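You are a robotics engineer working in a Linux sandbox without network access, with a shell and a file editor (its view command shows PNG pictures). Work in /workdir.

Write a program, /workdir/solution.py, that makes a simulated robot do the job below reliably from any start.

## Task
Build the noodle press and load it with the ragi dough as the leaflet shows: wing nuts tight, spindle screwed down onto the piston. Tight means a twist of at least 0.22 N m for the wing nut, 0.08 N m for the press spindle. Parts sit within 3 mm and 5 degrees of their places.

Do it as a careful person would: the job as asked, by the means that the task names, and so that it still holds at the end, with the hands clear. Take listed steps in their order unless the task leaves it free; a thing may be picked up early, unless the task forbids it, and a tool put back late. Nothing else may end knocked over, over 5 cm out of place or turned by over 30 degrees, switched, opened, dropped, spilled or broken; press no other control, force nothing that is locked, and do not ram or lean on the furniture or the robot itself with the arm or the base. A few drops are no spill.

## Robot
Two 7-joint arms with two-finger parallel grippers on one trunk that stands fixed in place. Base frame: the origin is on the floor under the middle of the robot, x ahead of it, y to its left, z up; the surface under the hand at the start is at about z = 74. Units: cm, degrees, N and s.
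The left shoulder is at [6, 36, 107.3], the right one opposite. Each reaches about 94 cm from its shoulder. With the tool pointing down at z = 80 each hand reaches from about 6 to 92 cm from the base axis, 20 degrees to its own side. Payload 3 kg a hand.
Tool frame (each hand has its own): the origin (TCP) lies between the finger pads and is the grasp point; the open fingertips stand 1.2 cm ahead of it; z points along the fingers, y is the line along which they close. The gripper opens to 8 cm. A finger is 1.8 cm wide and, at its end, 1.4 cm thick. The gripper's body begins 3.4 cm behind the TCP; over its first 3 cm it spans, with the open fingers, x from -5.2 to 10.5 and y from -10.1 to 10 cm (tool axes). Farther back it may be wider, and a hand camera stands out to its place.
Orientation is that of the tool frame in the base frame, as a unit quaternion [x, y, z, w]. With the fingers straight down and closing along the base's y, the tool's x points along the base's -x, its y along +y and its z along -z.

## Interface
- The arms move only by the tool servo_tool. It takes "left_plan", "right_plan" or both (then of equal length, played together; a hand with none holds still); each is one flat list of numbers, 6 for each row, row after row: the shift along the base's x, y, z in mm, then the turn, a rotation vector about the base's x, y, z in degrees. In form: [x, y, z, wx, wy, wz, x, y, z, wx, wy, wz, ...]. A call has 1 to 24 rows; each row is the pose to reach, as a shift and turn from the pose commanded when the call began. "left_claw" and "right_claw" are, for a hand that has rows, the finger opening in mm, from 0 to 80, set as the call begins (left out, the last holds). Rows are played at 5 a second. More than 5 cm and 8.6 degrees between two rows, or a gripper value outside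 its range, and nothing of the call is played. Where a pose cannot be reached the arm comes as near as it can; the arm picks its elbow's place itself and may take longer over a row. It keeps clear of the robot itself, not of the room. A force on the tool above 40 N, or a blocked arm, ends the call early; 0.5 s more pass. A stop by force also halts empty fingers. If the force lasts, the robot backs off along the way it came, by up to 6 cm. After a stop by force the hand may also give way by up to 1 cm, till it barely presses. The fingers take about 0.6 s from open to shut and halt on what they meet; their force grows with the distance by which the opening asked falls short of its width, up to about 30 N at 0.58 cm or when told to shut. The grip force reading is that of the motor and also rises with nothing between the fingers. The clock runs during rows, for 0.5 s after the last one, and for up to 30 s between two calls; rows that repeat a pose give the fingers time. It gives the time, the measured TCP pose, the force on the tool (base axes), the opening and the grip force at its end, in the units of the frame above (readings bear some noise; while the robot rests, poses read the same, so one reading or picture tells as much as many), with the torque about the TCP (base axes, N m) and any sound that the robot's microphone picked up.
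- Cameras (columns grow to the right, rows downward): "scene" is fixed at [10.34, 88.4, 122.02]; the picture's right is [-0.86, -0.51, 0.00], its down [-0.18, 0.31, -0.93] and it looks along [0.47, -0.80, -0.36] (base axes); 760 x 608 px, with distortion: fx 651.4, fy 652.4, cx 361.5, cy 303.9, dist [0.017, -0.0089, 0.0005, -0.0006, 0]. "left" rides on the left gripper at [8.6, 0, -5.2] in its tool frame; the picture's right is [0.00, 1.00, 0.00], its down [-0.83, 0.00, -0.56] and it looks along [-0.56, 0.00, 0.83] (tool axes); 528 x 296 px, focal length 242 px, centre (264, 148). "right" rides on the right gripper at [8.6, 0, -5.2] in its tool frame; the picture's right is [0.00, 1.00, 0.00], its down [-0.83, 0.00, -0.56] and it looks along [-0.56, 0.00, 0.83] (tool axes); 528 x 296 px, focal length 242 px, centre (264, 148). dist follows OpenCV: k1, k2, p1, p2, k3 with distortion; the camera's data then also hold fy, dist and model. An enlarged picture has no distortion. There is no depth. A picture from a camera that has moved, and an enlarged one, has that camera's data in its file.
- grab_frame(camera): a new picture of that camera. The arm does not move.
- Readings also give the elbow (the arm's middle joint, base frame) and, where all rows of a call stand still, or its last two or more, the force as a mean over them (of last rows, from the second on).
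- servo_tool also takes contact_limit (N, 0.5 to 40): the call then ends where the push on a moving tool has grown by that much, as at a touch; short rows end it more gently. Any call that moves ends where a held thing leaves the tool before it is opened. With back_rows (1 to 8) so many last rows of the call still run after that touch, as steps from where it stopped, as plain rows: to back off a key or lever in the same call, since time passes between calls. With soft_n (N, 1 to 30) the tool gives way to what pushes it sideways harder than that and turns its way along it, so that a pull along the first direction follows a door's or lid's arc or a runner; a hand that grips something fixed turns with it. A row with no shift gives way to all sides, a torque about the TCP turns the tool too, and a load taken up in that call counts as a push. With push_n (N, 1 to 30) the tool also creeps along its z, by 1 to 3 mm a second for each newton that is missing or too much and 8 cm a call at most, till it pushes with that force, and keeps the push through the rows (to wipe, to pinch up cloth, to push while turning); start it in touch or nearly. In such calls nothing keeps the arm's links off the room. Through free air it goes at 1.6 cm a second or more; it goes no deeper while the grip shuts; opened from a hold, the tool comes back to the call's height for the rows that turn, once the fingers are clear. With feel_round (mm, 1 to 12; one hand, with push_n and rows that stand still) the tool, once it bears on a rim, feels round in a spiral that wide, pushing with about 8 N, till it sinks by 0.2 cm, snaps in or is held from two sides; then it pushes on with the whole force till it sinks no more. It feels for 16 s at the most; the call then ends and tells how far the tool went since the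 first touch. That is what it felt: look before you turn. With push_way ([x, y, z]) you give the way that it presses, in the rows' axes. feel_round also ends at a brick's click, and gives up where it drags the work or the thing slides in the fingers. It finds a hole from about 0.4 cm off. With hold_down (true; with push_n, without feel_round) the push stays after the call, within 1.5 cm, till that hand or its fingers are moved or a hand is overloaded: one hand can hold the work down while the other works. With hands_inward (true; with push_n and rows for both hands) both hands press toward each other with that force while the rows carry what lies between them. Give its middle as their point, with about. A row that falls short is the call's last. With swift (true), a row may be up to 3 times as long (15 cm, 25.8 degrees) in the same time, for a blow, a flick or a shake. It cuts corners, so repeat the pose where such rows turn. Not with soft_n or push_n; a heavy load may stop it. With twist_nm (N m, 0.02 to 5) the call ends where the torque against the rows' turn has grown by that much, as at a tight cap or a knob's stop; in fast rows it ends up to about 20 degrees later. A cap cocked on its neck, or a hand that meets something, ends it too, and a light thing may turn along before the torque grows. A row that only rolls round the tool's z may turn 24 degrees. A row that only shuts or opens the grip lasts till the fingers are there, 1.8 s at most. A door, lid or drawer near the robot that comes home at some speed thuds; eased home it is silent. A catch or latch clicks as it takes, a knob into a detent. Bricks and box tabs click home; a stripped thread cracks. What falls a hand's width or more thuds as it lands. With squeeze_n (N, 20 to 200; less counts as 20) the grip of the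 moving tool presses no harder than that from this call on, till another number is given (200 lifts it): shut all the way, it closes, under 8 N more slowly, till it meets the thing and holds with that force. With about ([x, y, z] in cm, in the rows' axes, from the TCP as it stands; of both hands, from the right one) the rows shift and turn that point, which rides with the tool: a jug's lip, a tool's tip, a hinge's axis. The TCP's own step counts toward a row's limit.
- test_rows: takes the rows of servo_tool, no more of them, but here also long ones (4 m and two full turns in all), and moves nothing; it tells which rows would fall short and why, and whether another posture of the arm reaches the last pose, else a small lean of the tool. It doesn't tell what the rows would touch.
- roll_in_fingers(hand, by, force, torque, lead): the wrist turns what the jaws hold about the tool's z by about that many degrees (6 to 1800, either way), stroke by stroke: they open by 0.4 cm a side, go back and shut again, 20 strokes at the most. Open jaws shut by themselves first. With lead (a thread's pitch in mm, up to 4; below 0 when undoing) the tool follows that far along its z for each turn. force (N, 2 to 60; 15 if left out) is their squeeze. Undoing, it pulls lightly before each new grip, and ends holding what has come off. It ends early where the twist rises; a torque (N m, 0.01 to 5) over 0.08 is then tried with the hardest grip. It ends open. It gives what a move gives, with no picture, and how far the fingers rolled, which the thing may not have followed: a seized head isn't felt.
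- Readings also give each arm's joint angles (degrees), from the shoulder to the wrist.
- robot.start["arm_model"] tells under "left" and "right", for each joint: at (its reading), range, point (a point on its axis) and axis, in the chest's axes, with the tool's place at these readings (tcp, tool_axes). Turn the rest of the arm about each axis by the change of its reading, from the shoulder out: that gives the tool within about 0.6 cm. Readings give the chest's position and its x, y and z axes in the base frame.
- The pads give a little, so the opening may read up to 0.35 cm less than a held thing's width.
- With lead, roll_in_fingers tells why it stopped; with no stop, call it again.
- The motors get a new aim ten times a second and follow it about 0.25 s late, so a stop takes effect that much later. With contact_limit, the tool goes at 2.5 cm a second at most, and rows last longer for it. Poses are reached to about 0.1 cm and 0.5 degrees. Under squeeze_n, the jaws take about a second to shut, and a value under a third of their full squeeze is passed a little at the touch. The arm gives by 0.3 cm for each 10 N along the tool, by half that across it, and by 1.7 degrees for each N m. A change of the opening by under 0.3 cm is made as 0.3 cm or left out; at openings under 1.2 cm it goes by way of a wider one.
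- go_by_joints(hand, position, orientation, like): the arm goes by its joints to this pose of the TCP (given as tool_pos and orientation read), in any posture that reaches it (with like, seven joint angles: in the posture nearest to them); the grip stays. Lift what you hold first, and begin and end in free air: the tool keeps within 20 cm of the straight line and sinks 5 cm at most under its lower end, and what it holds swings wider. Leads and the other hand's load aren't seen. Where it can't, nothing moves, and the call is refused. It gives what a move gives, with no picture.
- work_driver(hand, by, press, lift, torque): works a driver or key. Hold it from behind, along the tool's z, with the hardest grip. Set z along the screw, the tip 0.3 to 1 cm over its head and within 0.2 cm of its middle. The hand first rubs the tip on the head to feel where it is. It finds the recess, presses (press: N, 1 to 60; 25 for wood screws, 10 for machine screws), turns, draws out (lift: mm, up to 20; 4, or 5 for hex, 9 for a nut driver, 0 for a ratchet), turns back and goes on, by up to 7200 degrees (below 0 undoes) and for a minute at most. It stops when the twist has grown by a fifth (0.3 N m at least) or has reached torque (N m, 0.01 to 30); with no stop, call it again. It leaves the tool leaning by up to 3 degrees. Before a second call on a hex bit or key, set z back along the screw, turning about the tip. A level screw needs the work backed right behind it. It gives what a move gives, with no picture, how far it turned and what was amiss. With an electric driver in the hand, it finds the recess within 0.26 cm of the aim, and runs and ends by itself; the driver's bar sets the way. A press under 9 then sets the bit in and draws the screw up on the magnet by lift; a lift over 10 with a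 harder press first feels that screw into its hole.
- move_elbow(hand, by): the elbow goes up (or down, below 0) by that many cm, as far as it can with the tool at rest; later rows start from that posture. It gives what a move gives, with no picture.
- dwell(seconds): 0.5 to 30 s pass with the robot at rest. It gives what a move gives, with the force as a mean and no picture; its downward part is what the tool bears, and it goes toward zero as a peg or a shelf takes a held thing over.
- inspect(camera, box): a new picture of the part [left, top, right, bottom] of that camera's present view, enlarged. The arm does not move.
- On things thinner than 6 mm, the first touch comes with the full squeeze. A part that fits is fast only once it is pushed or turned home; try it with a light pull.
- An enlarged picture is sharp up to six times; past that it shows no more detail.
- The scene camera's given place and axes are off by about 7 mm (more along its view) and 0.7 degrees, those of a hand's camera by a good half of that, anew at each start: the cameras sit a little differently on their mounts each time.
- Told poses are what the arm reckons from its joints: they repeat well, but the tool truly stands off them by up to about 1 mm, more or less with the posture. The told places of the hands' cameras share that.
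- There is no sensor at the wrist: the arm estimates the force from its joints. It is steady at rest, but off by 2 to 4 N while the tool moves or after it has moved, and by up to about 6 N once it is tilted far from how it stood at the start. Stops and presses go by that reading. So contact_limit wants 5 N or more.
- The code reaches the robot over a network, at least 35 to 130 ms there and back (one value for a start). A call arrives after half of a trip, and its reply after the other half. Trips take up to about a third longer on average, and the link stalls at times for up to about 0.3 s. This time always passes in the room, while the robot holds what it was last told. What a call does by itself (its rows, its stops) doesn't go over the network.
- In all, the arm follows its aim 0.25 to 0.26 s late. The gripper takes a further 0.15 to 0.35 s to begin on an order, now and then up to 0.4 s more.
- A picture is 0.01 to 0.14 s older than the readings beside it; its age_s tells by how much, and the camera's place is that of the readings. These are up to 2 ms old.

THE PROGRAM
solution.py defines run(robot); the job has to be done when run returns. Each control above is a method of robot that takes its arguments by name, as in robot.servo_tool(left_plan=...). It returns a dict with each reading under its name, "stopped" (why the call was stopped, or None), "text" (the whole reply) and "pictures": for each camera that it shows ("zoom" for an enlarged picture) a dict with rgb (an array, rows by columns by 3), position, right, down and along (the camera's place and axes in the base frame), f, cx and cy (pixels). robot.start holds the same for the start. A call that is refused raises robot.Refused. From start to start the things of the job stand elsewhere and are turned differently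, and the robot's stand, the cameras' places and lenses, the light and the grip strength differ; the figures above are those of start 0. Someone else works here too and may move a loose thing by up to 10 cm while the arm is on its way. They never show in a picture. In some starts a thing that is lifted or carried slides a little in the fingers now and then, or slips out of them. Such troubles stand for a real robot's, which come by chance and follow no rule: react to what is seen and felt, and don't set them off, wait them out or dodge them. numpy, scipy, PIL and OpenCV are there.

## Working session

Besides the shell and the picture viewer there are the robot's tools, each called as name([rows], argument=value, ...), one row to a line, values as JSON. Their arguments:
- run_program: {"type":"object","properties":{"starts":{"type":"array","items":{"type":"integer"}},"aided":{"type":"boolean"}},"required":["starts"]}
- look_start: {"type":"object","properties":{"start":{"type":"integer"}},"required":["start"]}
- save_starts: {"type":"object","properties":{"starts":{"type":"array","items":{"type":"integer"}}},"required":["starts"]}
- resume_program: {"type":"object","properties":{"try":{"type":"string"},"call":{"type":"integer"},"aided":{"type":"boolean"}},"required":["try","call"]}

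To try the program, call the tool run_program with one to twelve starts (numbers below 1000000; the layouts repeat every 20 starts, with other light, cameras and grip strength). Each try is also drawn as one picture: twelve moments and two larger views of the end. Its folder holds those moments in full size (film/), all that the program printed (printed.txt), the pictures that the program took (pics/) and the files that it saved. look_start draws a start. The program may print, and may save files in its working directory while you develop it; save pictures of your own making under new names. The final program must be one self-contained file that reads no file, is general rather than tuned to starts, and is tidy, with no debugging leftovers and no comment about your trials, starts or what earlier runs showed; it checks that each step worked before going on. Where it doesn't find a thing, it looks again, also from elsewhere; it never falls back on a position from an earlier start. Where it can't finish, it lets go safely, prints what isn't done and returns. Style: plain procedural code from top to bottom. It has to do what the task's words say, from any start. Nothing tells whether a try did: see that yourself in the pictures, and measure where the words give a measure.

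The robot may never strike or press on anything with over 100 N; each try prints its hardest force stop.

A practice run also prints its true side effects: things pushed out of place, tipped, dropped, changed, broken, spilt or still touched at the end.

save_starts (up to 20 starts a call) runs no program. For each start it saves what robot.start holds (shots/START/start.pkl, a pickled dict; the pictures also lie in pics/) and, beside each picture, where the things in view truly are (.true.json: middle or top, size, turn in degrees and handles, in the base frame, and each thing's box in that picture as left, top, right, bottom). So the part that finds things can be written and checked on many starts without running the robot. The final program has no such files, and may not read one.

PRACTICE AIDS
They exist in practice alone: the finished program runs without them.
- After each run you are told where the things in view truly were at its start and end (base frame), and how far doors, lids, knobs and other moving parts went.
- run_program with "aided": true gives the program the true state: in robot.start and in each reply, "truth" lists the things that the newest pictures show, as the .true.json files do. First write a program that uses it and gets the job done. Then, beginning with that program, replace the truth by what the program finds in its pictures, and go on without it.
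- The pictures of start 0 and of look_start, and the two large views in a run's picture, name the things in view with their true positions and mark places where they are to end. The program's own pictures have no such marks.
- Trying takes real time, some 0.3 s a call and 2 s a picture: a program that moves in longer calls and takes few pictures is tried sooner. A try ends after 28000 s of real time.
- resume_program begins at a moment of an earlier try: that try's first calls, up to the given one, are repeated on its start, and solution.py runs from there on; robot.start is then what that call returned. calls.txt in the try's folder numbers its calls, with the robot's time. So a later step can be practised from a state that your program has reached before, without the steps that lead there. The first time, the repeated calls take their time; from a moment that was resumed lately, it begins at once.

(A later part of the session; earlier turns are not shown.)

```bash
cd /workdir && cat src/a_head.py src/b_shapes.py
```

```text
"""Builds the noodle press and loads it with the dough, in the order of the leaflet.

Lengths are in cm and angles in degrees. A pose is a 4 x 4 matrix in the robot's base frame.
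Parts are found by fitting the edges of their known shapes to the hand cameras' pictures.
"""
from itertools import chain, islice, product

import cv2
import numpy as np
from scipy.ndimage import grey_erosion, maximum_filter1d, uniform_filter1d
from scipy.spatial import ConvexHull, cKDTree
from scipy.spatial.transform import Rotation

HANDS = ("left", "right")
UP = np.array([0.0, 0, 1])
state = {}


# ---------------------------------------------------------------- poses

def shift(x=0.0, y=0.0, z=0.0):
    pose = np.eye(4)
    pose[:3, 3] = x, y, z
    return pose


def turn(x=0.0, y=0.0, z=0.0):
    pose = np.eye(4)
    pose[:3, :3] = cv2.Rodrigues(np.radians([x, y, z]).astype(float))[0]
    return pose


def inverse(pose):
    return np.linalg.inv(pose)


def apply(pose, points):
    return np.asarray(points, float) @ pose[:3, :3].T + pose[:3, 3]


def rotation_vector(pose):
    return Rotation.from_matrix(pose[:3, :3]).as_rotvec(degrees=True)


def unit(vectors):
    return vectors / (np.linalg.norm(vectors, axis=-1, keepdims=True) + 1e-12)


def first(items):
    return items[0]


def heading(vector):
    return float(np.degrees(np.arctan2(vector[1], vector[0])))


def wrap(angle, period=360.0):
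    return (angle + period / 2) % period - period / 2


def distance(a, b):
    """The level distance between the origins of two poses."""
    return float(np.linalg.norm(a[:2, 3] - b[:2, 3]))


def lean(pose):
    """The angle between a pose's z axis and the vertical."""
    return float(np.degrees(np.arccos(np.clip(abs(pose[2, 2]), 0, 1))))


def aligned(pose, axis):
    """The pose, turned about its origin the shortest way until its z axis, or the opposite, is this one."""
    axis = axis * np.sign(pose[:3, 2] @ axis)
    across = np.cross(pose[:3, 2], axis)
    angle = np.degrees(np.arcsin(min(1.0, np.linalg.norm(across))))
    return shift(*pose[:3, 3]) @ turn(*unit(across) * angle) @ shift(*-pose[:3, 3]) @ pose


def pointing_down(place, yaw, tilt=0.0):
    """A tool pose. The camera looks along the yaw; a positive tilt raises it."""
    return shift(*place) @ turn(z=yaw) @ turn(y=tilt) @ np.diag([-1.0, 1, -1, 1])


# ---------------------------------------------------------------- shapes

def solid_of(outline, profile, holes=(), at=np.eye(4), creases=(0, -1), spacing=0.15):
    """A convex solid: an anticlockwise outline, scaled at each (height, scale) of a profile.

    It is kept as face planes and as points along its edges, each with the edge's direction, the
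    normals of the two faces that meet there and whether it is a crease, which shows even where
    it is no outline. Holes are (x, y, radius) and count only as edges on the two end faces.
    """
    outline = np.asarray(outline, float)
    rings = [np.c_[outline * scale, np.full(len(outline), height)] for height, scale in profile]
    walls = [unit(np.cross(np.roll(low, -1, 0) - low, high - low)) for low, high in zip(rings, rings[1:])]
    up = np.tile([0.0, 0, 1], (len(outline), 1))
    runs = []
    for i, (ring, below, above) in enumerate(zip(rings, [-up, *walls], [*walls, up])):
        faces = (above, below) if i else (below, above)
        runs.append((ring, np.roll(ring, -1, 0), *faces, i in creases or i - len(rings) in creases))
    for low, high, wall in zip(rings, rings[1:], walls):
        runs.append((low, high, np.roll(wall, 1, 0), wall, False))
    for x, y, radius in holes:
        rim = circle(radius, x, y)
        for (height, _), side in ((profile[0], -1), (profile[-1], 1)):
            ring, face = np.c_[rim, np.full(len(rim), height)], np.tile([0.0, 0, side], (len(rim), 1))
            runs.append((ring, np.roll(ring, -1, 0), face, face, True))
    edges = []
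    for starts, ends, faces, others, crease in runs:
        counts = np.maximum(1, np.round(np.linalg.norm(ends - starts, axis=1) / spacing)).astype(int)
        which = np.repeat(np.arange(len(starts)), counts)
        parts = np.concatenate([(np.arange(count) + 0.5) / count for count in counts])[:, None]
        vectors = [v[which] @ at[:3, :3].T for v in (unit(ends - starts), faces, others)]
        edges.append(np.c_[apply(at, starts[which] + (ends - starts)[which] * parts), *vectors, np.full(len(which), crease)])
    planes = np.vstack([*(np.c_[wall, -(wall * ring).sum(1)] for wall, ring in zip(walls, rings)),
                        [0, 0, 1, -profile[-1][0]], [0, 0, -1, profile[0][0]]])
    return {"edges": np.vstack(edges), "planes": planes @ inverse(at), "corners": apply(at, np.vstack(rings))}


def circle(radius, x=0.0, y=0.0):
    angles = np.linspace(0, 2 * np.pi, int(np.clip(radius * 20, 28, 72)), endpoint=False)
    return np.c_[np.cos(angles), np.sin(angles)] * radius / np.cos(angles[1] / 2) ** 0.5 + [x, y]


def lathe(*profile, hole=0.0, **more):
    """A round solid through the given (radius, height) points."""
    first = profile[0][0]
    return solid_of(circle(first), [(z, r / first) for r, z in profile], [(0, 0, hole)] if hole else (), **more)


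def drum(radius, bottom, top, **more):
    return lathe((radius, bottom), (radius, top), **more)


def slab(outline, bottom, top, **more):
    return solid_of(outline, [(bottom, 1), (top, 1)], **more)


def box(xs, ys, zs, **more):
    return slab([(xs[0], ys[0]), (xs[1], ys[0]), (xs[1], ys[1]), (xs[0], ys[1])], *zs, **more)


def gap_to(solid, points):
    """How far the points lie outside a solid; below zero inside."""
    return (points @ solid["planes"][:, :3].T + solid["planes"][:, 3]).max(1)


def shape(*solids):
    """Joins solids, leaving out the edges that lie in or on another one of them."""
    edges = []
    for solid in solids:
        own = solid["edges"]
        inward = own[:, :3] - 0.03 * own[:, 6:9] + 0.03 * own[:, 9:12]
        keep = np.ones(len(own), bool)
        for other in solids:
            if other is not solid:
                keep &= gap_to(other, inward) > 0
        edges.append(own[keep])
    corners = np.vstack([solid["corners"] for solid in solids])
    middle = (corners.min(0) + corners.max(0)) / 2
    return {"solids": solids, "edges": np.vstack(edges), "middle": middle,
            "radius": float(np.linalg.norm(corners - middle, axis=1).max())}


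def three_arms(inner):
    angles = np.linspace(-np.pi / 2, np.pi / 2, 25)
    tip = np.c_[ROD_CIRCLE + 1.3 * np.cos(angles), 1.3 * np.sin(angles)]
    outline = np.vstack([[inner, -1.3], tip, [inner, 1.3]])
    return [slab(outline, 0, PLATE, holes=[(ROD_CIRCLE, 0, 0.44)], at=turn(z=a)) for a in (0, 120, 240)]


ROD_CIRCLE = 6.8
ROD_TOP = 15.92
BASE_TOP = 1.74
LEG = 5.5
SLEEVE = 6.2
PLATE = 0.8
FLANGE = 1.15
SPINDLE_BAR = 7.55
SOCKET = 0.8
RODS = [turn(z=a) @ shift(ROD_CIRCLE) for a in (0, 120, 240)]
CRADLE = BASE_TOP + LEG
BARREL = CRADLE + PLATE - FLANGE
MOUTH = BARREL + 6.0
HEAD = CRADLE + PLATE + SLEEVE

# The steps of the leaflet: each part and its place in the frame of the press base.
STEPS = [
    ("dish", shift(z=BASE_TOP)),
    *[("leg", rod @ shift(z=BASE_TOP)) for rod in RODS],
    ("cradle", shift(z=CRADLE)),
    ("barrel", shift(z=BARREL)),
    ("die", shift(z=BARREL + 0.3)),
    ("dough", shift(z=BARREL + 0.55)),
    ("piston", shift(z=BARREL + 3.6)),
    *[("sleeve", rod @ shift(z=CRADLE + PLATE)) for rod in RODS],
    ("head plate", shift(z=HEAD)),
    *[("wing nut", rod @ shift(z=HEAD + PLATE)) for rod in RODS],
    ("spindle", shift(z=BARREL + 6.8)),
]
FILLING = ("die", "dough", "piston")
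# The height at which each part first meets the press, and the lowest to which the tool can follow it.
ENTRY = {"dish": 2.2, "barrel": CRADLE + PLATE, "spindle": HEAD + 2.0, **dict.fromkeys(FILLING, MOUTH),
         **dict.fromkeys(("leg", "cradle", "sleeve", "head plate", "wing nut"), ROD_TOP)}
LOWEST = {**dict.fromkeys(("leg", "cradle"), ROD_TOP - 3.0), **dict.fromkeys(FILLING, MOUTH + 1.35)}

WING = [(0.6, 0.35), (0.9, 0.35), (1.42, 0.48), (1.98, 1.3), (2.07, 1.55), (1.97, 2.05), (1.68, 2.19),
        (1.18, 1.97), (0.6, 0.96)]

DISC = shape(lathe((8.77, -0.04), (8.77, 1.47), (8.57, BASE_TOP), creases=()), drum(4.6, BASE_TOP, 2.18, hole=4.34))
POSTS = shape(*[lathe((0.4, BASE_TOP), (0.4, ROD_TOP - 1.05), (0.4, ROD_TOP - 0.17), (0.3, ROD_TOP),
                      at=rod, creases=(1, -1), spacing=0.25) for rod in RODS])
SHAPES = {
    "base": shape(*DISC["solids"], *POSTS["solids"]),
    "leg": shape(drum(1.15, 0, LEG, hole=0.44)),
    "dish": shape(lathe((3.85, 0), (4.98, 2.37), hole=4.68)),
    "cradle": shape(drum(4.0, 0, PLATE, hole=2.81), *three_arms(3.5)),
    "barrel": shape(drum(2.73, 0, 6.0, hole=2.55), drum(3.21, FLANGE, 1.56)),
    "die": shape(drum(2.36, 0.07, 1.15, hole=2.21)),
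    "dough": shape(lathe((1.7, 0), (1.92, 0.3), (1.92, 2.77), (1.65, 3.1), creases=())),
    "piston": shape(drum(2.34, 0.1, 0.92), drum(0.78, 0.92, 3.14)),
    "sleeve": shape(drum(0.9, 0, SLEEVE, hole=0.44)),
    "head plate": shape(drum(2.6, 0, PLATE), drum(1.7, PLATE, 2.0, hole=0.73), *three_arms(2.0)),
    "wing nut": shape(drum(0.88, 0, 1.12, hole=0.4),
                      *[slab(WING, -0.15, 0.15, at=turn(z=a) @ turn(x=90)) for a in (0, 180)]),
    "spindle": shape(drum(0.7, 0, 6.6, creases=()), drum(0.98, 6.6, 8.4),
                     drum(0.67, -4.0, 4.0, at=shift(z=SPINDLE_BAR) @ turn(y=90))),
    "saucer": shape(lathe((2.6, 0), (4.2, 0.7))),
    "pad": shape(drum(3.9, 0, 1.4)),
    "block": shape(drum(3.15, 0, 4.05, hole=0.8)),
    "leaflet": shape(box((0, 0.3), (-21, 21), (0, 29.7), at=shift(z=0.2) @ turn(y=27.5), spacing=0.6)),
}
PINCHED_DOUGH = shape(solid_of(circle(1.92) * [1, 0.94], [(0, 0.89), (0.3, 1), (2.77, 1), (3.1, 0.86)], creases=()))
BARREL_WALL = shape(*[box((2.57, 2.73), (-0.36, 0.36), (0, 6.0), at=turn(z=a), spacing=5) for a in range(0, 360, 15)])


def middle_of(kind, pose):
    return apply(pose, SHAPES[kind]["middle"])


def filled(form):
    """Points all over the surface of a shape."""
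    corners = np.vstack([solid["corners"] for solid in form["solids"]])
    cell = float(np.clip(form["radius"] / 16, 0.4, 1.0))
    axes = [np.arange(low, high + cell, cell) for low, high in zip(corners.min(0), corners.max(0))]
    grid = np.stack(np.meshgrid(*axes), -1).reshape(-1, 3)
    points = [corners, form["edges"][:, :3]]
    for solid in form["solids"]:
        gaps = grid @ solid["planes"][:, :3].T + solid["planes"][:, 3]
        near = np.abs(gaps.max(1)) < cell / 2
        faces = solid["planes"][gaps[near].argmax(1), :3]
        flat = grid[near] - faces * gaps[near].max(1)[:, None]
        points.append(flat[gap_to(solid, flat) < 0.01])
    points = np.vstack(points)
    return points[np.unique(np.round(points / 0.3), axis=0, return_index=True)[1]]


CLOUDS = {kind: filled(form) for kind, form in SHAPES.items()}


def beam(section, low, high, axis):
    """A convex section, given in the other two axes in their turn, drawn out along the x or the y axis."""
    frame = np.eye(4)
    frame[:3, :3] = np.roll(np.eye(3), -1 - axis, 1)
    return slab(section, low, high, at=frame, spacing=5)


# The gripper without its fingers, in the tool frame: body, side box, camera, stalk, flange and plug.
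HAND_BODY = [
    beam([(-11, -3.1), (-6, -2.6), (-3.4, -1.8), (-3.4, 1.8), (-6, 2.6), (-11, 3.1)], -10.2, 10.2, 1),
    box((-5.2, 0), (-1.6, 1.6), (-8.3, -4.5), spacing=5),
    box((7.9, 10.9), (-1.3, 1.3), (-8.0, -4.3), spacing=5),
    beam([(-10, 2), (-8, 2), (-5.5, 9), (-7.5, 9)], -0.7, 0.7, 1),
    box((-3.6, 3.6), (-8.8, 0), (-15.5, -11), spacing=5),
    box((-2, 2), (0, 10.5), (-13, -8), spacing=5),
    drum(4.5, -22, -11, spacing=5),
]
HAND_CORNERS = np.vstack([solid["corners"] for solid in HAND_BODY])
FINGER = [(0, -3.7), (2.6, -3.7), (2.6, -2.5), (1.4, 1.2), (0, 1.2)]


def fingers(gap, margin=0.0):
    section = np.array(FINGER) + [gap / 2, 0] + margin * np.array([(-1, 0), (1, 0), (1, 0), (1, 1), (-1, 1)])
    return [beam(side, -0.95 - margin, 0.95 + margin, 0) for side in (section, section[::-1] * [-1, 1])]
```

```bash
cd /workdir && cat src/h_steps.py
```

```text
# ---------------------------------------------------------------- finding parts again

def close_up(hand, kind, pose):
    return photograph(hand, middle_of(kind, pose), 2 * SHAPES[kind]["radius"] + 2)


def views_of(point, away, angles):
    """Pictures of a point from these (yaw, slant) angles, each by a hand that gets there, the working one first."""
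    for yaw, slant in angles:
        for hand in sorted(HANDS, key=lambda hand: hand != state["working"]):
            pose = viewpoint(point, away, heading(point - SHOULDERS[hand]) + yaw, slant)
            if reachable(hand, pose) and clearance(hand, pose, HAND_BODY + fingers(8), cloud_of(state["things"])) > 1.5:
                travel(hand, pose, opening=8)
                yield photograph(hand, point, 0.85 * away)
                break


def spot(thing, pictures, limits):
    """The likeliest pose of a part in pictures, with the share of its edges that were matched."""
    kind, best = thing["kind"], (0.0, None)
    others = [other for other in others_than(thing) if other["kind"] != HOLDERS.get(kind)]
    for search in (find, find_leaning):
        if best[0] < 0.7 and (search is find or len(pictures) < 8):
            found = [(share - 0.1 * sum(not differs(pose, old, 0.6, 20) for old in thing["missed"]), pose)
                     for share, pose in search(pictures, kind, others, limits) if outside(pose[:2, 3]) < 14]
            for share, pose in found[:3]: trace('spot',search.__name__,kind,middle_of(kind,pose),'lean %.0f'%lean(pose),'%.2f'%share) #D
            best = max([best, *found], key=first)
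    return best


def look_round(thing, place):
    """Looks for a part round a level place, from several sides. Gives its likeliest pose, with the share matched."""
    point = np.r_[place, state["table"]]
    pictures = list(views_of(point, 38, ((0, 12), (50, 30), (-50, 30), (0, 38))))
    return spot(thing, pictures, (place[0] - 15, place[0] + 15, place[1] - 17, place[1] + 17))


def look_for(thing):
    """Finds a part that isn't where it was: near there first, then all over the table. Says whether it did."""
    kind = thing["kind"]
    best = look_round(thing, thing["pose"][:2, 3])
    for offset in (0, 12, -12):
        if best[0] > 0.62:
            break
        share, pose = spot(thing, survey(offset), WORK_AREA)
        places = [pose[:2, 3]] if share > 0.3 else []
        for place in places + [the("base")["pose"][:2, 3]] * (offset == 0):
            if best[0] <= 0.62:
                best = max(best, look_round(thing, place), key=first)
    share, pose = best
    if share < 0.45:
        return False
    thing["pose"] = reversed_pose(kind, pose) if kind in REVERSIBLE and pose[2, 2] < -0.5 else pose
    if kind in HOLDERS and lean(pose) < 5 and abs(pose[2, 3] - state["table"] - RESTS[kind][0][0][2, 3]) < 0.25:
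        the(HOLDERS[kind])["pose"] = shift(*pose[:2, 3], state["table"])
    return True


def sight(hand, thing, reach):
    """Fits a loose part anew from where the hand is. Says whether it was there."""
    kind, known = thing["kind"], thing["pose"]
    picture = close_up(hand, kind, known)
    starts = [known, slid([picture], SHAPES[kind], known, reach)]
    pose, share = max((refined([picture], kind, start, others_than(thing), 0.25) for start in starts), key=share_of)
    trace('sight',kind,desc(inverse(known)@pose),'%.2f'%share); overlay(picture,[(SHAPES[kind],pose)],'sight '+kind) #D
    if share < 0.6 or share < 0.85 and not has_colour(picture, kind, pose):
        thing["missed"].append(known)
        return False
    if kind not in SYMMETRY:
        pose = shift(*pose[:3, 3] - known[:3, 3]) @ aligned(known, pose[:3, 2] if lean(known) > 30 else known[:3, 2])
    ray = middle_of(kind, pose) - camera(picture)[:3, 3]
    thing["pose"] = shift(*ray * (middle_of(kind, known) - middle_of(kind, pose))[2] / ray[2]) @ pose
    return True


# ---------------------------------------------------------------- carrying parts

def let_go(hand, opening, rise):
    set_fingers(hand, opening)
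    state["held"] = None
    move(hand, shift(z=rise) @ aim(hand), step=2)


def sight_held(hand):
    """Fits the held part to a new picture, as it may have slid or turned. Gives its pose and the share matched."""
    kind, grip, frame = state["held"]["kind"], state["grip"], tool(hand)
    picture = close_up(hand, kind, frame @ grip)
    form, freedom = SHAPES[kind], np.array([0.02, 0.1, 0.2, 2, 2, 2])
    if kind == "dough":
        form, freedom = PINCHED_DOUGH, freedom * [1, 0.3, 1, 0.1, 0.1, 0.1]
        grip = shift(*grip[:3, 3]) @ aligned(turn(x=180), grip[:3, 2])
    pose, share = fit([picture], form, frame @ grip, freedom, 0.4, frame, standing())
    if share < 0.8:
        slides = np.arange(0, 1.5, 0.1)[:, None] * (frame[:3, :3] @ unit(-frame[2, :3] * [1, 0, 1]))
        spins = range(-20, 21, 2) if kind in SYMMETRY else [0]
        starts = [best_shift([picture], form, frame @ turn(y=pivot) @ grip @ turn(z=spin), slides, 0.1)
                  for pivot in (0, -5, 5, -11, 11) for spin in spins]
        for start, _ in sorted(starts, key=share_of)[-4:]:
            other, more = fit([picture], form, start, freedom * [2, 1, 1, 2, 2, 2], 0.3, frame, standing())
            more -= 0.05 + 0.08 * np.linalg.norm(middle_of(kind, other) - middle_of(kind, frame @ grip))
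            if more > share:
                pose, share = other, more
    trace('held',kind,desc(inverse(frame)@pose@inverse(grip)),'%.2f'%share,'gap',gap(hand),true_error(kind,pose,frame)); overlay(picture,[(form,pose)],'held '+kind) #D
    return pose, share if kind != "dough" or has_colour(picture, kind, pose) else 0.0


def still_held(hand):
    """Looks how the part now sits in the fingers. Says whether it is still there; if not, the hand draws back."""
    thing = state["held"]
    felt = gap(hand) > 0.15 and (thing["kind"] == "dough" or state["reading"][hand + "_finger_force"] > 8)
    pose, share = sight_held(hand) if felt else (None, 0.0)
    if pose is None or thing["kind"] == "dough" and share < 0.5:
        thing["pose"] = shift(*middle_of(thing["kind"], tool(hand) @ state["grip"])[:2] - thing["pose"][:2, 3]) @ thing["pose"]
        let_go(hand, gap(hand) + 1, 4)
        return False
    state["grip"] = inverse(tool(hand)) @ pose
    return True


def pinch(hand, width):
    """Closes on something soft in short steps, and no farther than it takes to feel it."""
    for opening in width - np.array([0.28, 0.33, 0.38]):
        for more in (0.7, 0.34, 0):
            set_fingers(hand, opening + more)
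        squeezes = [command("dwell", seconds=0.5)[hand + "_finger_force"] for _ in range(4)]
        trace('pinch',opening,gap(hand),squeezes) #D
        if np.mean(squeezes) > 0.6:
            break


def come_near(hand, thing, start, opening):
    """Brings the fingers just over a part, sighting it on the way. Gives the start pose, moved with it, or None."""
    grip = inverse(start) @ thing["pose"]
    travel(hand, shift(z=7) @ start, opening=opening)
    if not sight(hand, thing, 0.9):
        return None
    move(hand, shift(z=2.5) @ thing["pose"] @ inverse(grip), step=2, contact_limit=12)
    return thing["pose"] @ inverse(grip) if sight(hand, thing, 0.3) else None


def draw_out(thing):
    """Draws a part that no grip fits over the table to a roomier spot. Says whether there was a way to try."""
    plan = None if thing["kind"] == "dough" else way_out(thing)
    if plan is None:
        return False
    hand, start, offset = plan
    trace('DRAG',hand,desc(start),'lean %.0f'%lean(start),offset) #D
    goal = come_near(hand, thing, start, 0) if confirmed(hand, start, shift(*offset) @ start) else None
    if goal is not None:
        move(hand, shift(z=0.5) @ goal, step=1, contact_limit=8)
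        move(hand, shift(z=-0.8) @ goal, step=0.15, contact_limit=6)
        show(hand,'on it %.2f'%(tool(hand)[2,3]-goal[2,3])) #D
        move(hand, shift(*offset) @ aim(hand), step=1.5, push_n=7, push_way=[0, 0, -1])
        show(hand,'drawn') #D
        state["aim"][hand] = None
        move(hand, shift(z=5) @ aim(hand), step=2)
        thing["pose"] = shift(*offset) @ thing["pose"]
    return look_for(thing)


def pick(hand, thing, start, width):
    """Takes a part with the tool at this pose and lifts it. Says whether it did."""
    goal = come_near(hand, thing, start, width + PLAY)
    if goal is None:
        return False
    lower(hand, goal, 0.5, (8, 12))
    if differs(tool(hand), goal, 0.3, 3):
        trace('short',desc(inverse(goal)@tool(hand)),state['reading'][hand+'_joint angles']) #D
        state["beyond"].append((hand, start))
        return False
    state.update(held=thing, grip=inverse(tool(hand)) @ thing["pose"], width=width)
    if thing["kind"] == "dough":
        pinch(hand, width)
    elif set_fingers(hand, 0):
        set_fingers(hand, 0)
    show(hand,'gripped') #D
    if not still_held(hand):
        return False
    move(hand, shift(z=3) @ aim(hand), step=1.5)
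    return still_held(hand)


def carry(hand, target):
    """Takes the held part to where the tool is at the target. Says whether it got there in the fingers."""
    for _ in range(3):
        stopped = travel(hand, target, load=apply(state["grip"], CLOUDS[state["held"]["kind"]]))
        if stopped:
            set_fingers(hand, None)
        if not still_held(hand):
            return False
        if not stopped:
            return True
    state["beyond"].append((hand, shift(z=-3) @ target))
    return False


def lined_up(seat, end):
    """The tool pose, turned much as the end pose is, that has the held part at a seat."""
    kind, grip = state["held"]["kind"], state["grip"]
    if kind in SYMMETRY:
        poses = alike(kind, seat)
    else:
        poses = [shift(*seat[:3, 3] - (end @ grip)[:3, 3]) @ aligned(end @ grip, seat[:3, 2])]
    return min((pose @ inverse(grip) for pose in poses), key=lambda pose: np.linalg.norm(rotation_vector(inverse(end) @ pose)))


def lower(hand, target, step, limits):
    """Lowers the tool to a pose, trying again more firmly after a stop. Says whether it came within 0.3 cm."""
    for limit in limits:
        if not move(hand, target, step=step, contact_limit=limit):
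            break
    return tool(hand)[2, 3] < target[2, 3] + 0.3


def wiggle(hand, goal):
    """Bears lightly on what stopped the held part and feels round the goal's axis for the way down."""
    level = tool(hand)[2, 3]
    centre = shift(z=level - 0.25 - goal[2, 3]) @ goal
    for radius in (0.06, 0.12, 0.2):
        play(hand, [shift(*point) @ centre for point in circle(radius)[::2]] + [centre])
        show(hand,'wiggle %.2f %.2f'%(radius,tool(hand)[2,3]-level)) #D
        if tool(hand)[2, 3] < level - 0.17:
            break


def thread_down(hand, bottom, entry):
    """Lowers the held part through an opening that it meets with the tool at this height. Says whether it went in."""
    inside = raised(bottom, entry - 1.6 - state["table"])
    for attempt in range(3):
        if attempt:
            show(hand,'stuck %.2f'%(tool(hand)[2,3]-entry)) #D
            wiggle(hand, bottom)
        if lower(hand, inside, 0.2, (8, 11)) and lower(hand, bottom, 0.6, (10, 14)):
            show(hand,'down %.2f'%(tool(hand)[2,3]-bottom[2,3])) #D
            return True
    return False


def into_block(hand, end):
    """Stands the held spindle in its block, with the tool turned much as the end pose is. Says whether it did."""
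    block, planned = the("block"), end @ state["grip"]
    depth = 2 * SHAPES["block"]["middle"][2] - SOCKET
    for _ in range(3):
        if not carry(hand, shift(z=depth + 1.5) @ lined_up(planned, end)):
            return False
        picture = close_up(hand, "block", block["pose"])
        block["pose"], _ = fit([picture], SHAPES["block"], block["pose"], [0.4, 0.4, 0.03, 0.03, 0.03, 0.03], 0.5,
                               blockers=[(SHAPES["spindle"], tool(hand) @ state["grip"])])
        trace('block',desc(block['pose']),_); overlay(picture,[(SHAPES['block'],block['pose'])],'block') #D
        planned = shift(*(block["pose"] - planned)[:2, 3]) @ planned
        goal = lined_up(planned, end)
        move(hand, shift(z=depth + 0.4) @ goal)
        if thread_down(hand, shift(z=0.1) @ goal, goal[2, 3] + depth):
            return True
    return False


def onto_table(hand, end):
    """Lowers the held part till it stands on the table, much as the end pose has it. Says whether it did."""
    planned = end @ state["grip"]
    if not carry(hand, shift(z=3) @ end):
        return False
    goal = lined_up(planned, end)
    move(hand, shift(z=0.6) @ goal, step=1.5, contact_limit=10)
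    if state["held"]["kind"] == "dough":
        return lower(hand, goal, 0.3, (6,))
    for limit in (6, 9):
        move(hand, shift(z=-0.7) @ goal, step=0.15, contact_limit=limit)
        if tool(hand)[2, 3] < goal[2, 3] + 0.15:
            break
    show(hand,'put %.2f'%(tool(hand)[2,3]-goal[2,3])) #D
    return tool(hand)[2, 3] < goal[2, 3] + 0.6


def set_down(hand, end):
    """Sets the held part down, much as the end pose has it, and lets it go. Says whether it did."""
    thing = state["held"]
    kind, upright = thing["kind"], lean(end @ state["grip"]) < 45
    if not (into_block if kind == "spindle" and upright else onto_table)(hand, end):
        state["beyond"].append((hand, end))
        return False
    pose = tool(hand) @ state["grip"]
    pose = stood(pose) if upright else pose
    thing["pose"] = rested(kind, pose, middle_of(kind, pose)[:2])
    let_go(hand, state["width"] + PLAY, 4)
    return True


def put_back(hand):
    """Frees a hand of the part that it still holds: at a free spot if it can, else on what is under it."""
    thing = state["held"]
    shorts = {0, SIDEWAYS[thing["kind"]][2], 90} if thing["kind"] in SIDEWAYS else {0}
    for _ in range(6):
        now = tool(hand) @ state["grip"]
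        lies = [stood(now, short) for short in sorted(shorts, key=lambda short: abs(short - lean(now)))]
        ends = (resting_place(hand, thing, state["grip"], lie, state["width"])
                for lie in lies if fits_table(thing["kind"], state["grip"], lie, state["width"]))
        end = next((end for end in ends if end is not None), None)
        if end is None:
            break
        if confirmed(hand, end):
            set_down(hand, end)
        if not state["held"]:
            return
    lower(hand, shift(z=state["table"] + 1.3 - aim(hand)[2, 3]) @ aim(hand), 0.6, (6,))
    thing["pose"] = tool(hand) @ state["grip"]
    let_go(hand, state["width"] + PLAY, 5)


# ---------------------------------------------------------------- putting parts into the press

def standing():
    """The shapes and poses of the press as far as it is built, as they hide what is behind them."""
    return [(BARREL_WALL if thing["kind"] == "barrel" else SHAPES[thing["kind"]], thing["pose"])
            for thing in state["things"] if "place" in thing]


def note_press(pose):
    """Takes the base, and all that is built on it, to stand at this pose."""
    level = shift(*pose[:2, 3], the("base")["pose"][2, 3]) @ turn(z=heading(pose[:3, 0]))
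    for thing in state["things"]:
        if "place" in thing:
            thing["pose"] = level @ thing["place"]


def sight_press(hand, point):
    """Fits the base anew from where the hand is, most closely round a point. Gives its pose, or None if it has moved."""
    known, load = the("base")["pose"], (SHAPES[state["held"]["kind"]], tool(hand) @ state["grip"])
    pictures = [photograph(hand), photograph(hand, point, 8)]
    pose, share = known, 0.0
    for x, y in ((0, 0), (0.2, 0), (-0.2, 0), (0, 0.2), (0, -0.2)):
        if share < 0.75:
            other = fit(pictures, SHAPES["base"], shift(x, y) @ known, [0.15, 0.15, 0.04, 0.03, 0.03, 0.5], 0.25,
                        blockers=[load, *standing()[1:]])
            pose, share = max((pose, share), other, key=share_of)
    trace('press',desc(inverse(known)@pose),'%.2f'%share) #D
    overlay(pictures[1],[(SHAPES['base'],pose),load],'press',standing()[1:]) #D
    if share < 0.4:
        return None
    note_press(pose)
    return pose


def look_for_press():
    """Finds the base again after it may have been moved."""
    known = the("base")["pose"]
    pictures = list(views_of(known[:3, 3] + [0, 0, 6], 44, ((0, 30), (45, 35), (-45, 35))))
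    starts = [sight_base(picture, slid([picture], DISC, known, 12), 1.5, 60)[0] for picture in pictures]
    pose, share = max((fit(pictures, SHAPES["base"], start, [1, 1, 1, 0.1, 0.1, 3], 0.4)
                       for start in [known, *starts]), key=share_of)
    trace('look_for_press',desc(inverse(known)@pose),'%.2f'%share) #D
    note_press(pose)


def line_up(hand, place, end):
    """Brings the held part just over its place. Gives the tool pose that seats it, or None."""
    base, rise = the("base")["pose"], ENTRY[state["held"]["kind"]] - place[2, 3]
    if not carry(hand, shift(z=rise + 1.5) @ lined_up(base @ place, end)):
        return None
    base = sight_press(hand, apply(base @ place, [0, 0, rise]))
    if base is None:
        return None
    goal = lined_up(base @ place, end)
    move(hand, shift(z=rise + 0.4) @ goal)
    trace('err',(tool(hand)-goal)[:3,3]-[0,0,rise],rotation_vector(tool(hand)@inverse(goal))) #D
    return goal


def centre_in_mouth(hand):
    """Shifts the held part into the very middle of the barrel's mouth, so that it falls clear of the wall."""
    kind, barrel, part = state["held"]["kind"], the("barrel")["pose"] @ shift(z=6), tool(hand) @ state["grip"]
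    picture = photograph(hand, barrel[:3, 3], 8)
    if kind == "die":
        part, _ = fit([picture], SHAPES[kind], part, [0.3, 0.3, 0.3, 1, 1, 1], 0.25, blockers=[(BARREL_WALL, the("barrel")["pose"])])
    seen, share = fit([picture], SHAPES["barrel"], the("barrel")["pose"], [0.3] * 6, 0.25, barrel,
                      [(SHAPES[kind], part), (SHAPES["cradle"], the("cradle")["pose"])])
    offset = (apply(seen, [0, 0, 6]) - middle_of(kind, part))[:2]
    trace('centre',kind,'part',(part-tool(hand)@state['grip'])[:3,3],'barrel',apply(seen,[0,0,6])-barrel[:3,3],'%.2f'%share,'offset',offset); overlay(picture,[(SHAPES[kind],part),(SHAPES['barrel'],seen)],'centre') #D
    goal = tool(hand)[:2, 3] + offset * (share > 0.6 and np.linalg.norm(offset) < 0.4)
    for _ in range(10):
        if np.linalg.norm(goal - tool(hand)[:2, 3]) > 0.04:
            play(hand, [shift(*0.6 * (goal - tool(hand)[:2, 3])) @ aim(hand)] * 2)
            trace('   left',goal-tool(hand)[:2,3]) #D


def insert(hand, place, end):
    """Lowers the held part into its place and lets it go. Says whether it did."""
    kind = state["held"]["kind"]
    for _ in range(3):
        goal = line_up(hand, place, end)
        if goal is None:
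            return False
        if thread_down(hand, raised(shift(z=0.05) @ goal, LOWEST.get(kind, 0)), goal[2, 3] + ENTRY[kind] - place[2, 3]):
            if kind in FILLING:
                centre_in_mouth(hand)
            let_go(hand, state["width"] + 1, state["table"] + ROD_TOP + 5 - tool(hand)[2, 3])
            return True
    return False


# ---------------------------------------------------------------- screwing parts in

# For threaded parts: the pitch, the twist to reach in N m, and how wide and how high the fingers
# go to get past the handle.
THREADS = {"wing nut": (0.125, 0.45, 5.4, 0.0), "spindle": (0.5, 0.3, 3.8, 2.2)}


def twist(hand):
    return state["reading"][hand + "_wrist_torque"][2]


def roll(hand, angle, sink, step, **options):
    """Turns the tool clockwise about its own axis while it sinks. Gives why it was stopped, or None."""
    start, count = aim(hand), int(np.ceil(abs(angle) / step))
    poses = [shift(z=-sink * t) @ start @ turn(z=angle * t) for t in np.arange(1, count + 1) / count]
    return play(hand, poses, **options)


def start_thread(hand, place):
    """Turns the held part onto its thread until it holds against a light pull. Says whether it did."""
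    kind = state["held"]["kind"]
    grip = grips(kind)[0][0]
    place = place @ turn(z=120 - wrist_turn(hand, the("base")["pose"] @ place @ grip))
    for _ in range(4):
        goal = line_up(hand, place, the("base")["pose"] @ place @ grip)
        if goal is None:
            return False
        entry = shift(z=ENTRY[kind] - place[2, 3]) @ goal
        lower(hand, shift(z=-0.4) @ entry, 0.1, (6, 8))
        show(hand,'touch %.2f'%(tool(hand)[2,3]-entry[2,3])) #D
        move(hand, shift(z=tool(hand)[2, 3] - 0.06 - goal[2, 3]) @ goal)
        for _ in range(2):
            roll(hand, 120, THREADS[kind][0] / 3, 8, twist_nm=0.6)
            show(hand,'turned %.2f'%(tool(hand)[2,3]-entry[2,3])) #D
        turned, level = aim(hand), tool(hand)[2, 3]
        move(hand, shift(z=level + 0.4 - turned[2, 3]) @ turned, step=0.1)
        show(hand,'pull %.2f'%(tool(hand)[2,3]-level)) #D
        if tool(hand)[2, 3] < level + 0.2:
            move(hand, turned)
            return True
    return False


def grip_anew(hand, kind, axis):
    """Lets go, turns back by half a turn and grips again. Gives the twist that the open hand reads."""
    opening, lift = THREADS[kind][2:]
    set_fingers(hand, opening)
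    play(hand, [pointing_down((*axis, aim(hand)[2, 3] + lift), heading(aim(hand)[:3, 1]) - 90)])
    roll(hand, -180, 0, 22.5)
    play(hand, [shift(z=-lift) @ aim(hand)] * 2)
    idle = twist(hand)
    set_fingers(hand, 0)
    return idle


def tighten(hand, wanted):
    """Turns on in small steps until the twist reads this much three times over. Says whether it did."""
    for _ in range(40):
        readings = [command("dwell", seconds=0.5)[hand + "_wrist_torque"][2] for _ in range(3)]
        trace('tighten',readings,'wanted %.2f yaw %.0f'%(wanted,wrist_turn(hand,aim(hand)))) #D
        if min(readings) > wanted:
            return True
        if wrist_turn(hand, aim(hand)) < -120:
            break
        roll(hand, 2.5, 0, 4)
    return False


def screw_in(hand, place):
    """Screws the held part down until it is tight and lets it go. Says whether it did."""
    kind = state["held"]["kind"]
    pitch, wanted, opening, _ = THREADS[kind]
    if not start_thread(hand, place):
        return False
    lowest = (the("base")["pose"] @ place @ grips(kind)[0][0])[2, 3] - 0.1
    axis, idle, tight = tool(hand)[:2, 3], 0.0, False
    for _ in range(int(3 * (ENTRY[kind] - place[2, 3]) / pitch) + 4):
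        if wrist_turn(hand, aim(hand)) < -60:
            idle = grip_anew(hand, kind, axis)
        before, angle, left = tool(hand)[:2, 3], wrist_turn(hand, aim(hand)) + 90, aim(hand)[2, 3] - lowest
        stopped = roll(hand, angle, min(pitch * angle / 360, left), 15 if left > 2 * pitch else 9, twist_nm=wanted + 0.1)
        show(hand,'stroke left %.2f/%.2f j7 %.0f'%(aim(hand)[2,3]-lowest,tool(hand)[2,3]-lowest,state['reading'][hand+'_joint angles'][6])) #D
        axis = (before + tool(hand)[:2, 3]) / 2
        tight = bool(stopped) and tighten(hand, idle + wanted)
        if tight:
            break
    let_go(hand, opening, 5)
    return tight


# ---------------------------------------------------------------- the job

def seated(hand, kind, place):
    """Whether a part of this kind is seen to sit in its place."""
    seat = the("base")["pose"] @ place
    around = [(POSTS, the("base")["pose"]), *(item for item in standing()[1:] if item[0] is BARREL_WALL or kind not in FILLING)]
    for picture in chain([close_up(hand, kind, seat)], views_of(middle_of(kind, seat), 26, ((0, 3), (50, 25), (-50, 25)))):
        if kind in THREADS:
            seat = max((best_shift([picture], SHAPES[kind], seat @ turn(z=yaw), np.zeros((1, 3)), 0.15)
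                        for yaw in range(0, 180, 3)), key=share_of)[0]
        pose, share = fit([picture], SHAPES[kind], seat, [0.15, 0.15, 0.1, 1, 1, 3], 0.35, blockers=around)
        trace('seated',kind,desc(inverse(seat)@pose),'%.2f'%share); overlay(picture,[(SHAPES[kind],pose)],'seated '+kind,around) #D
        if share > (0.8 if kind == "die" else 0.55) and not differs(pose, seat, 0.45, 5):
            return True
    return False


def loose_parts(kind):
    return [thing for thing in state["things"] if thing["kind"] == kind and "place" not in thing]


def possible_moves(kind, seat):
    """Loose parts of a kind, each with a way to take it and whether that way ends at the seat. The best come first."""
    loose = sorted(loose_parts(kind), key=lambda thing: -distance(thing["pose"], seat))
    for thing in loose:
        if thing["pose"][2, 2] > 0.985:
            yield thing, route(kind, thing["pose"], seat, cloud_of(apart_from(thing))), True
    for thing in loose:
        yield thing, relay(thing, seat), False


def next_move(kind, seat):
    """The best of the possible moves that the arm can really make, or None."""
    for _ in range(20):
        best = next((item for item in possible_moves(kind, seat) if item[1]), None)
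        if best is None or confirmed(*best[1][:3]):
            return best
    return None


def install(kind, place):
    """Gets one part of this kind into its place in the press. Says whether it did."""
    for _ in range(12):
        seat = the("base")["pose"] @ place
        best = next_move(kind, seat)
        if best is None:
            if any(map(draw_out, loose_parts(kind))):
                continue
            return False
        thing, (hand, start, end, width), direct = best
        picked = pick(hand, thing, start, width)
        if picked and not direct and set_down(hand, end):
            continue
        if picked and direct:
            done = screw_in(hand, place) if kind in THREADS else insert(hand, place, end)
            fell_in = not state["held"] and kind not in THREADS and distance(thing["pose"], seat) < 3
            if (done or fell_in) and seated(hand, kind, place):
                thing.update(pose=the("base")["pose"] @ place, place=place)
                return True
            if done:
                thing["pose"] = seat
        if state["held"]:
            put_back(hand)
            look_for_press()
        if not look_for(thing):
            return False
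    return False


def withdraw():
    """Sets down what is still held and takes both hands clear."""
    if state["held"]:
        put_back(state["working"])
    for hand in HANDS:
        park(hand)


def run(robot):
    state.update(robot=robot, reading=robot.start, lens=robot.start["pictures"], table=74.0, things=[], aim={}, beyond=[],
                 working=None, held=None, mount={hand: np.eye(4) for hand in HANDS})
    left = list(STEPS)
    try:
        if get_to_know():
            save('known') #D
            while left and install(*left[0]):
                left.pop(0)
                save('s%02d'%(16-len(left))); trace('=====',17-len(left),left[0][0] if left else 'end') #D
    except robot.Refused as refusal:
        print("The robot refused a call:", refusal)
    withdraw()
    print("Not done: " + ", ".join(kind for kind, _ in left) if left else "The press is built and loaded.")
```

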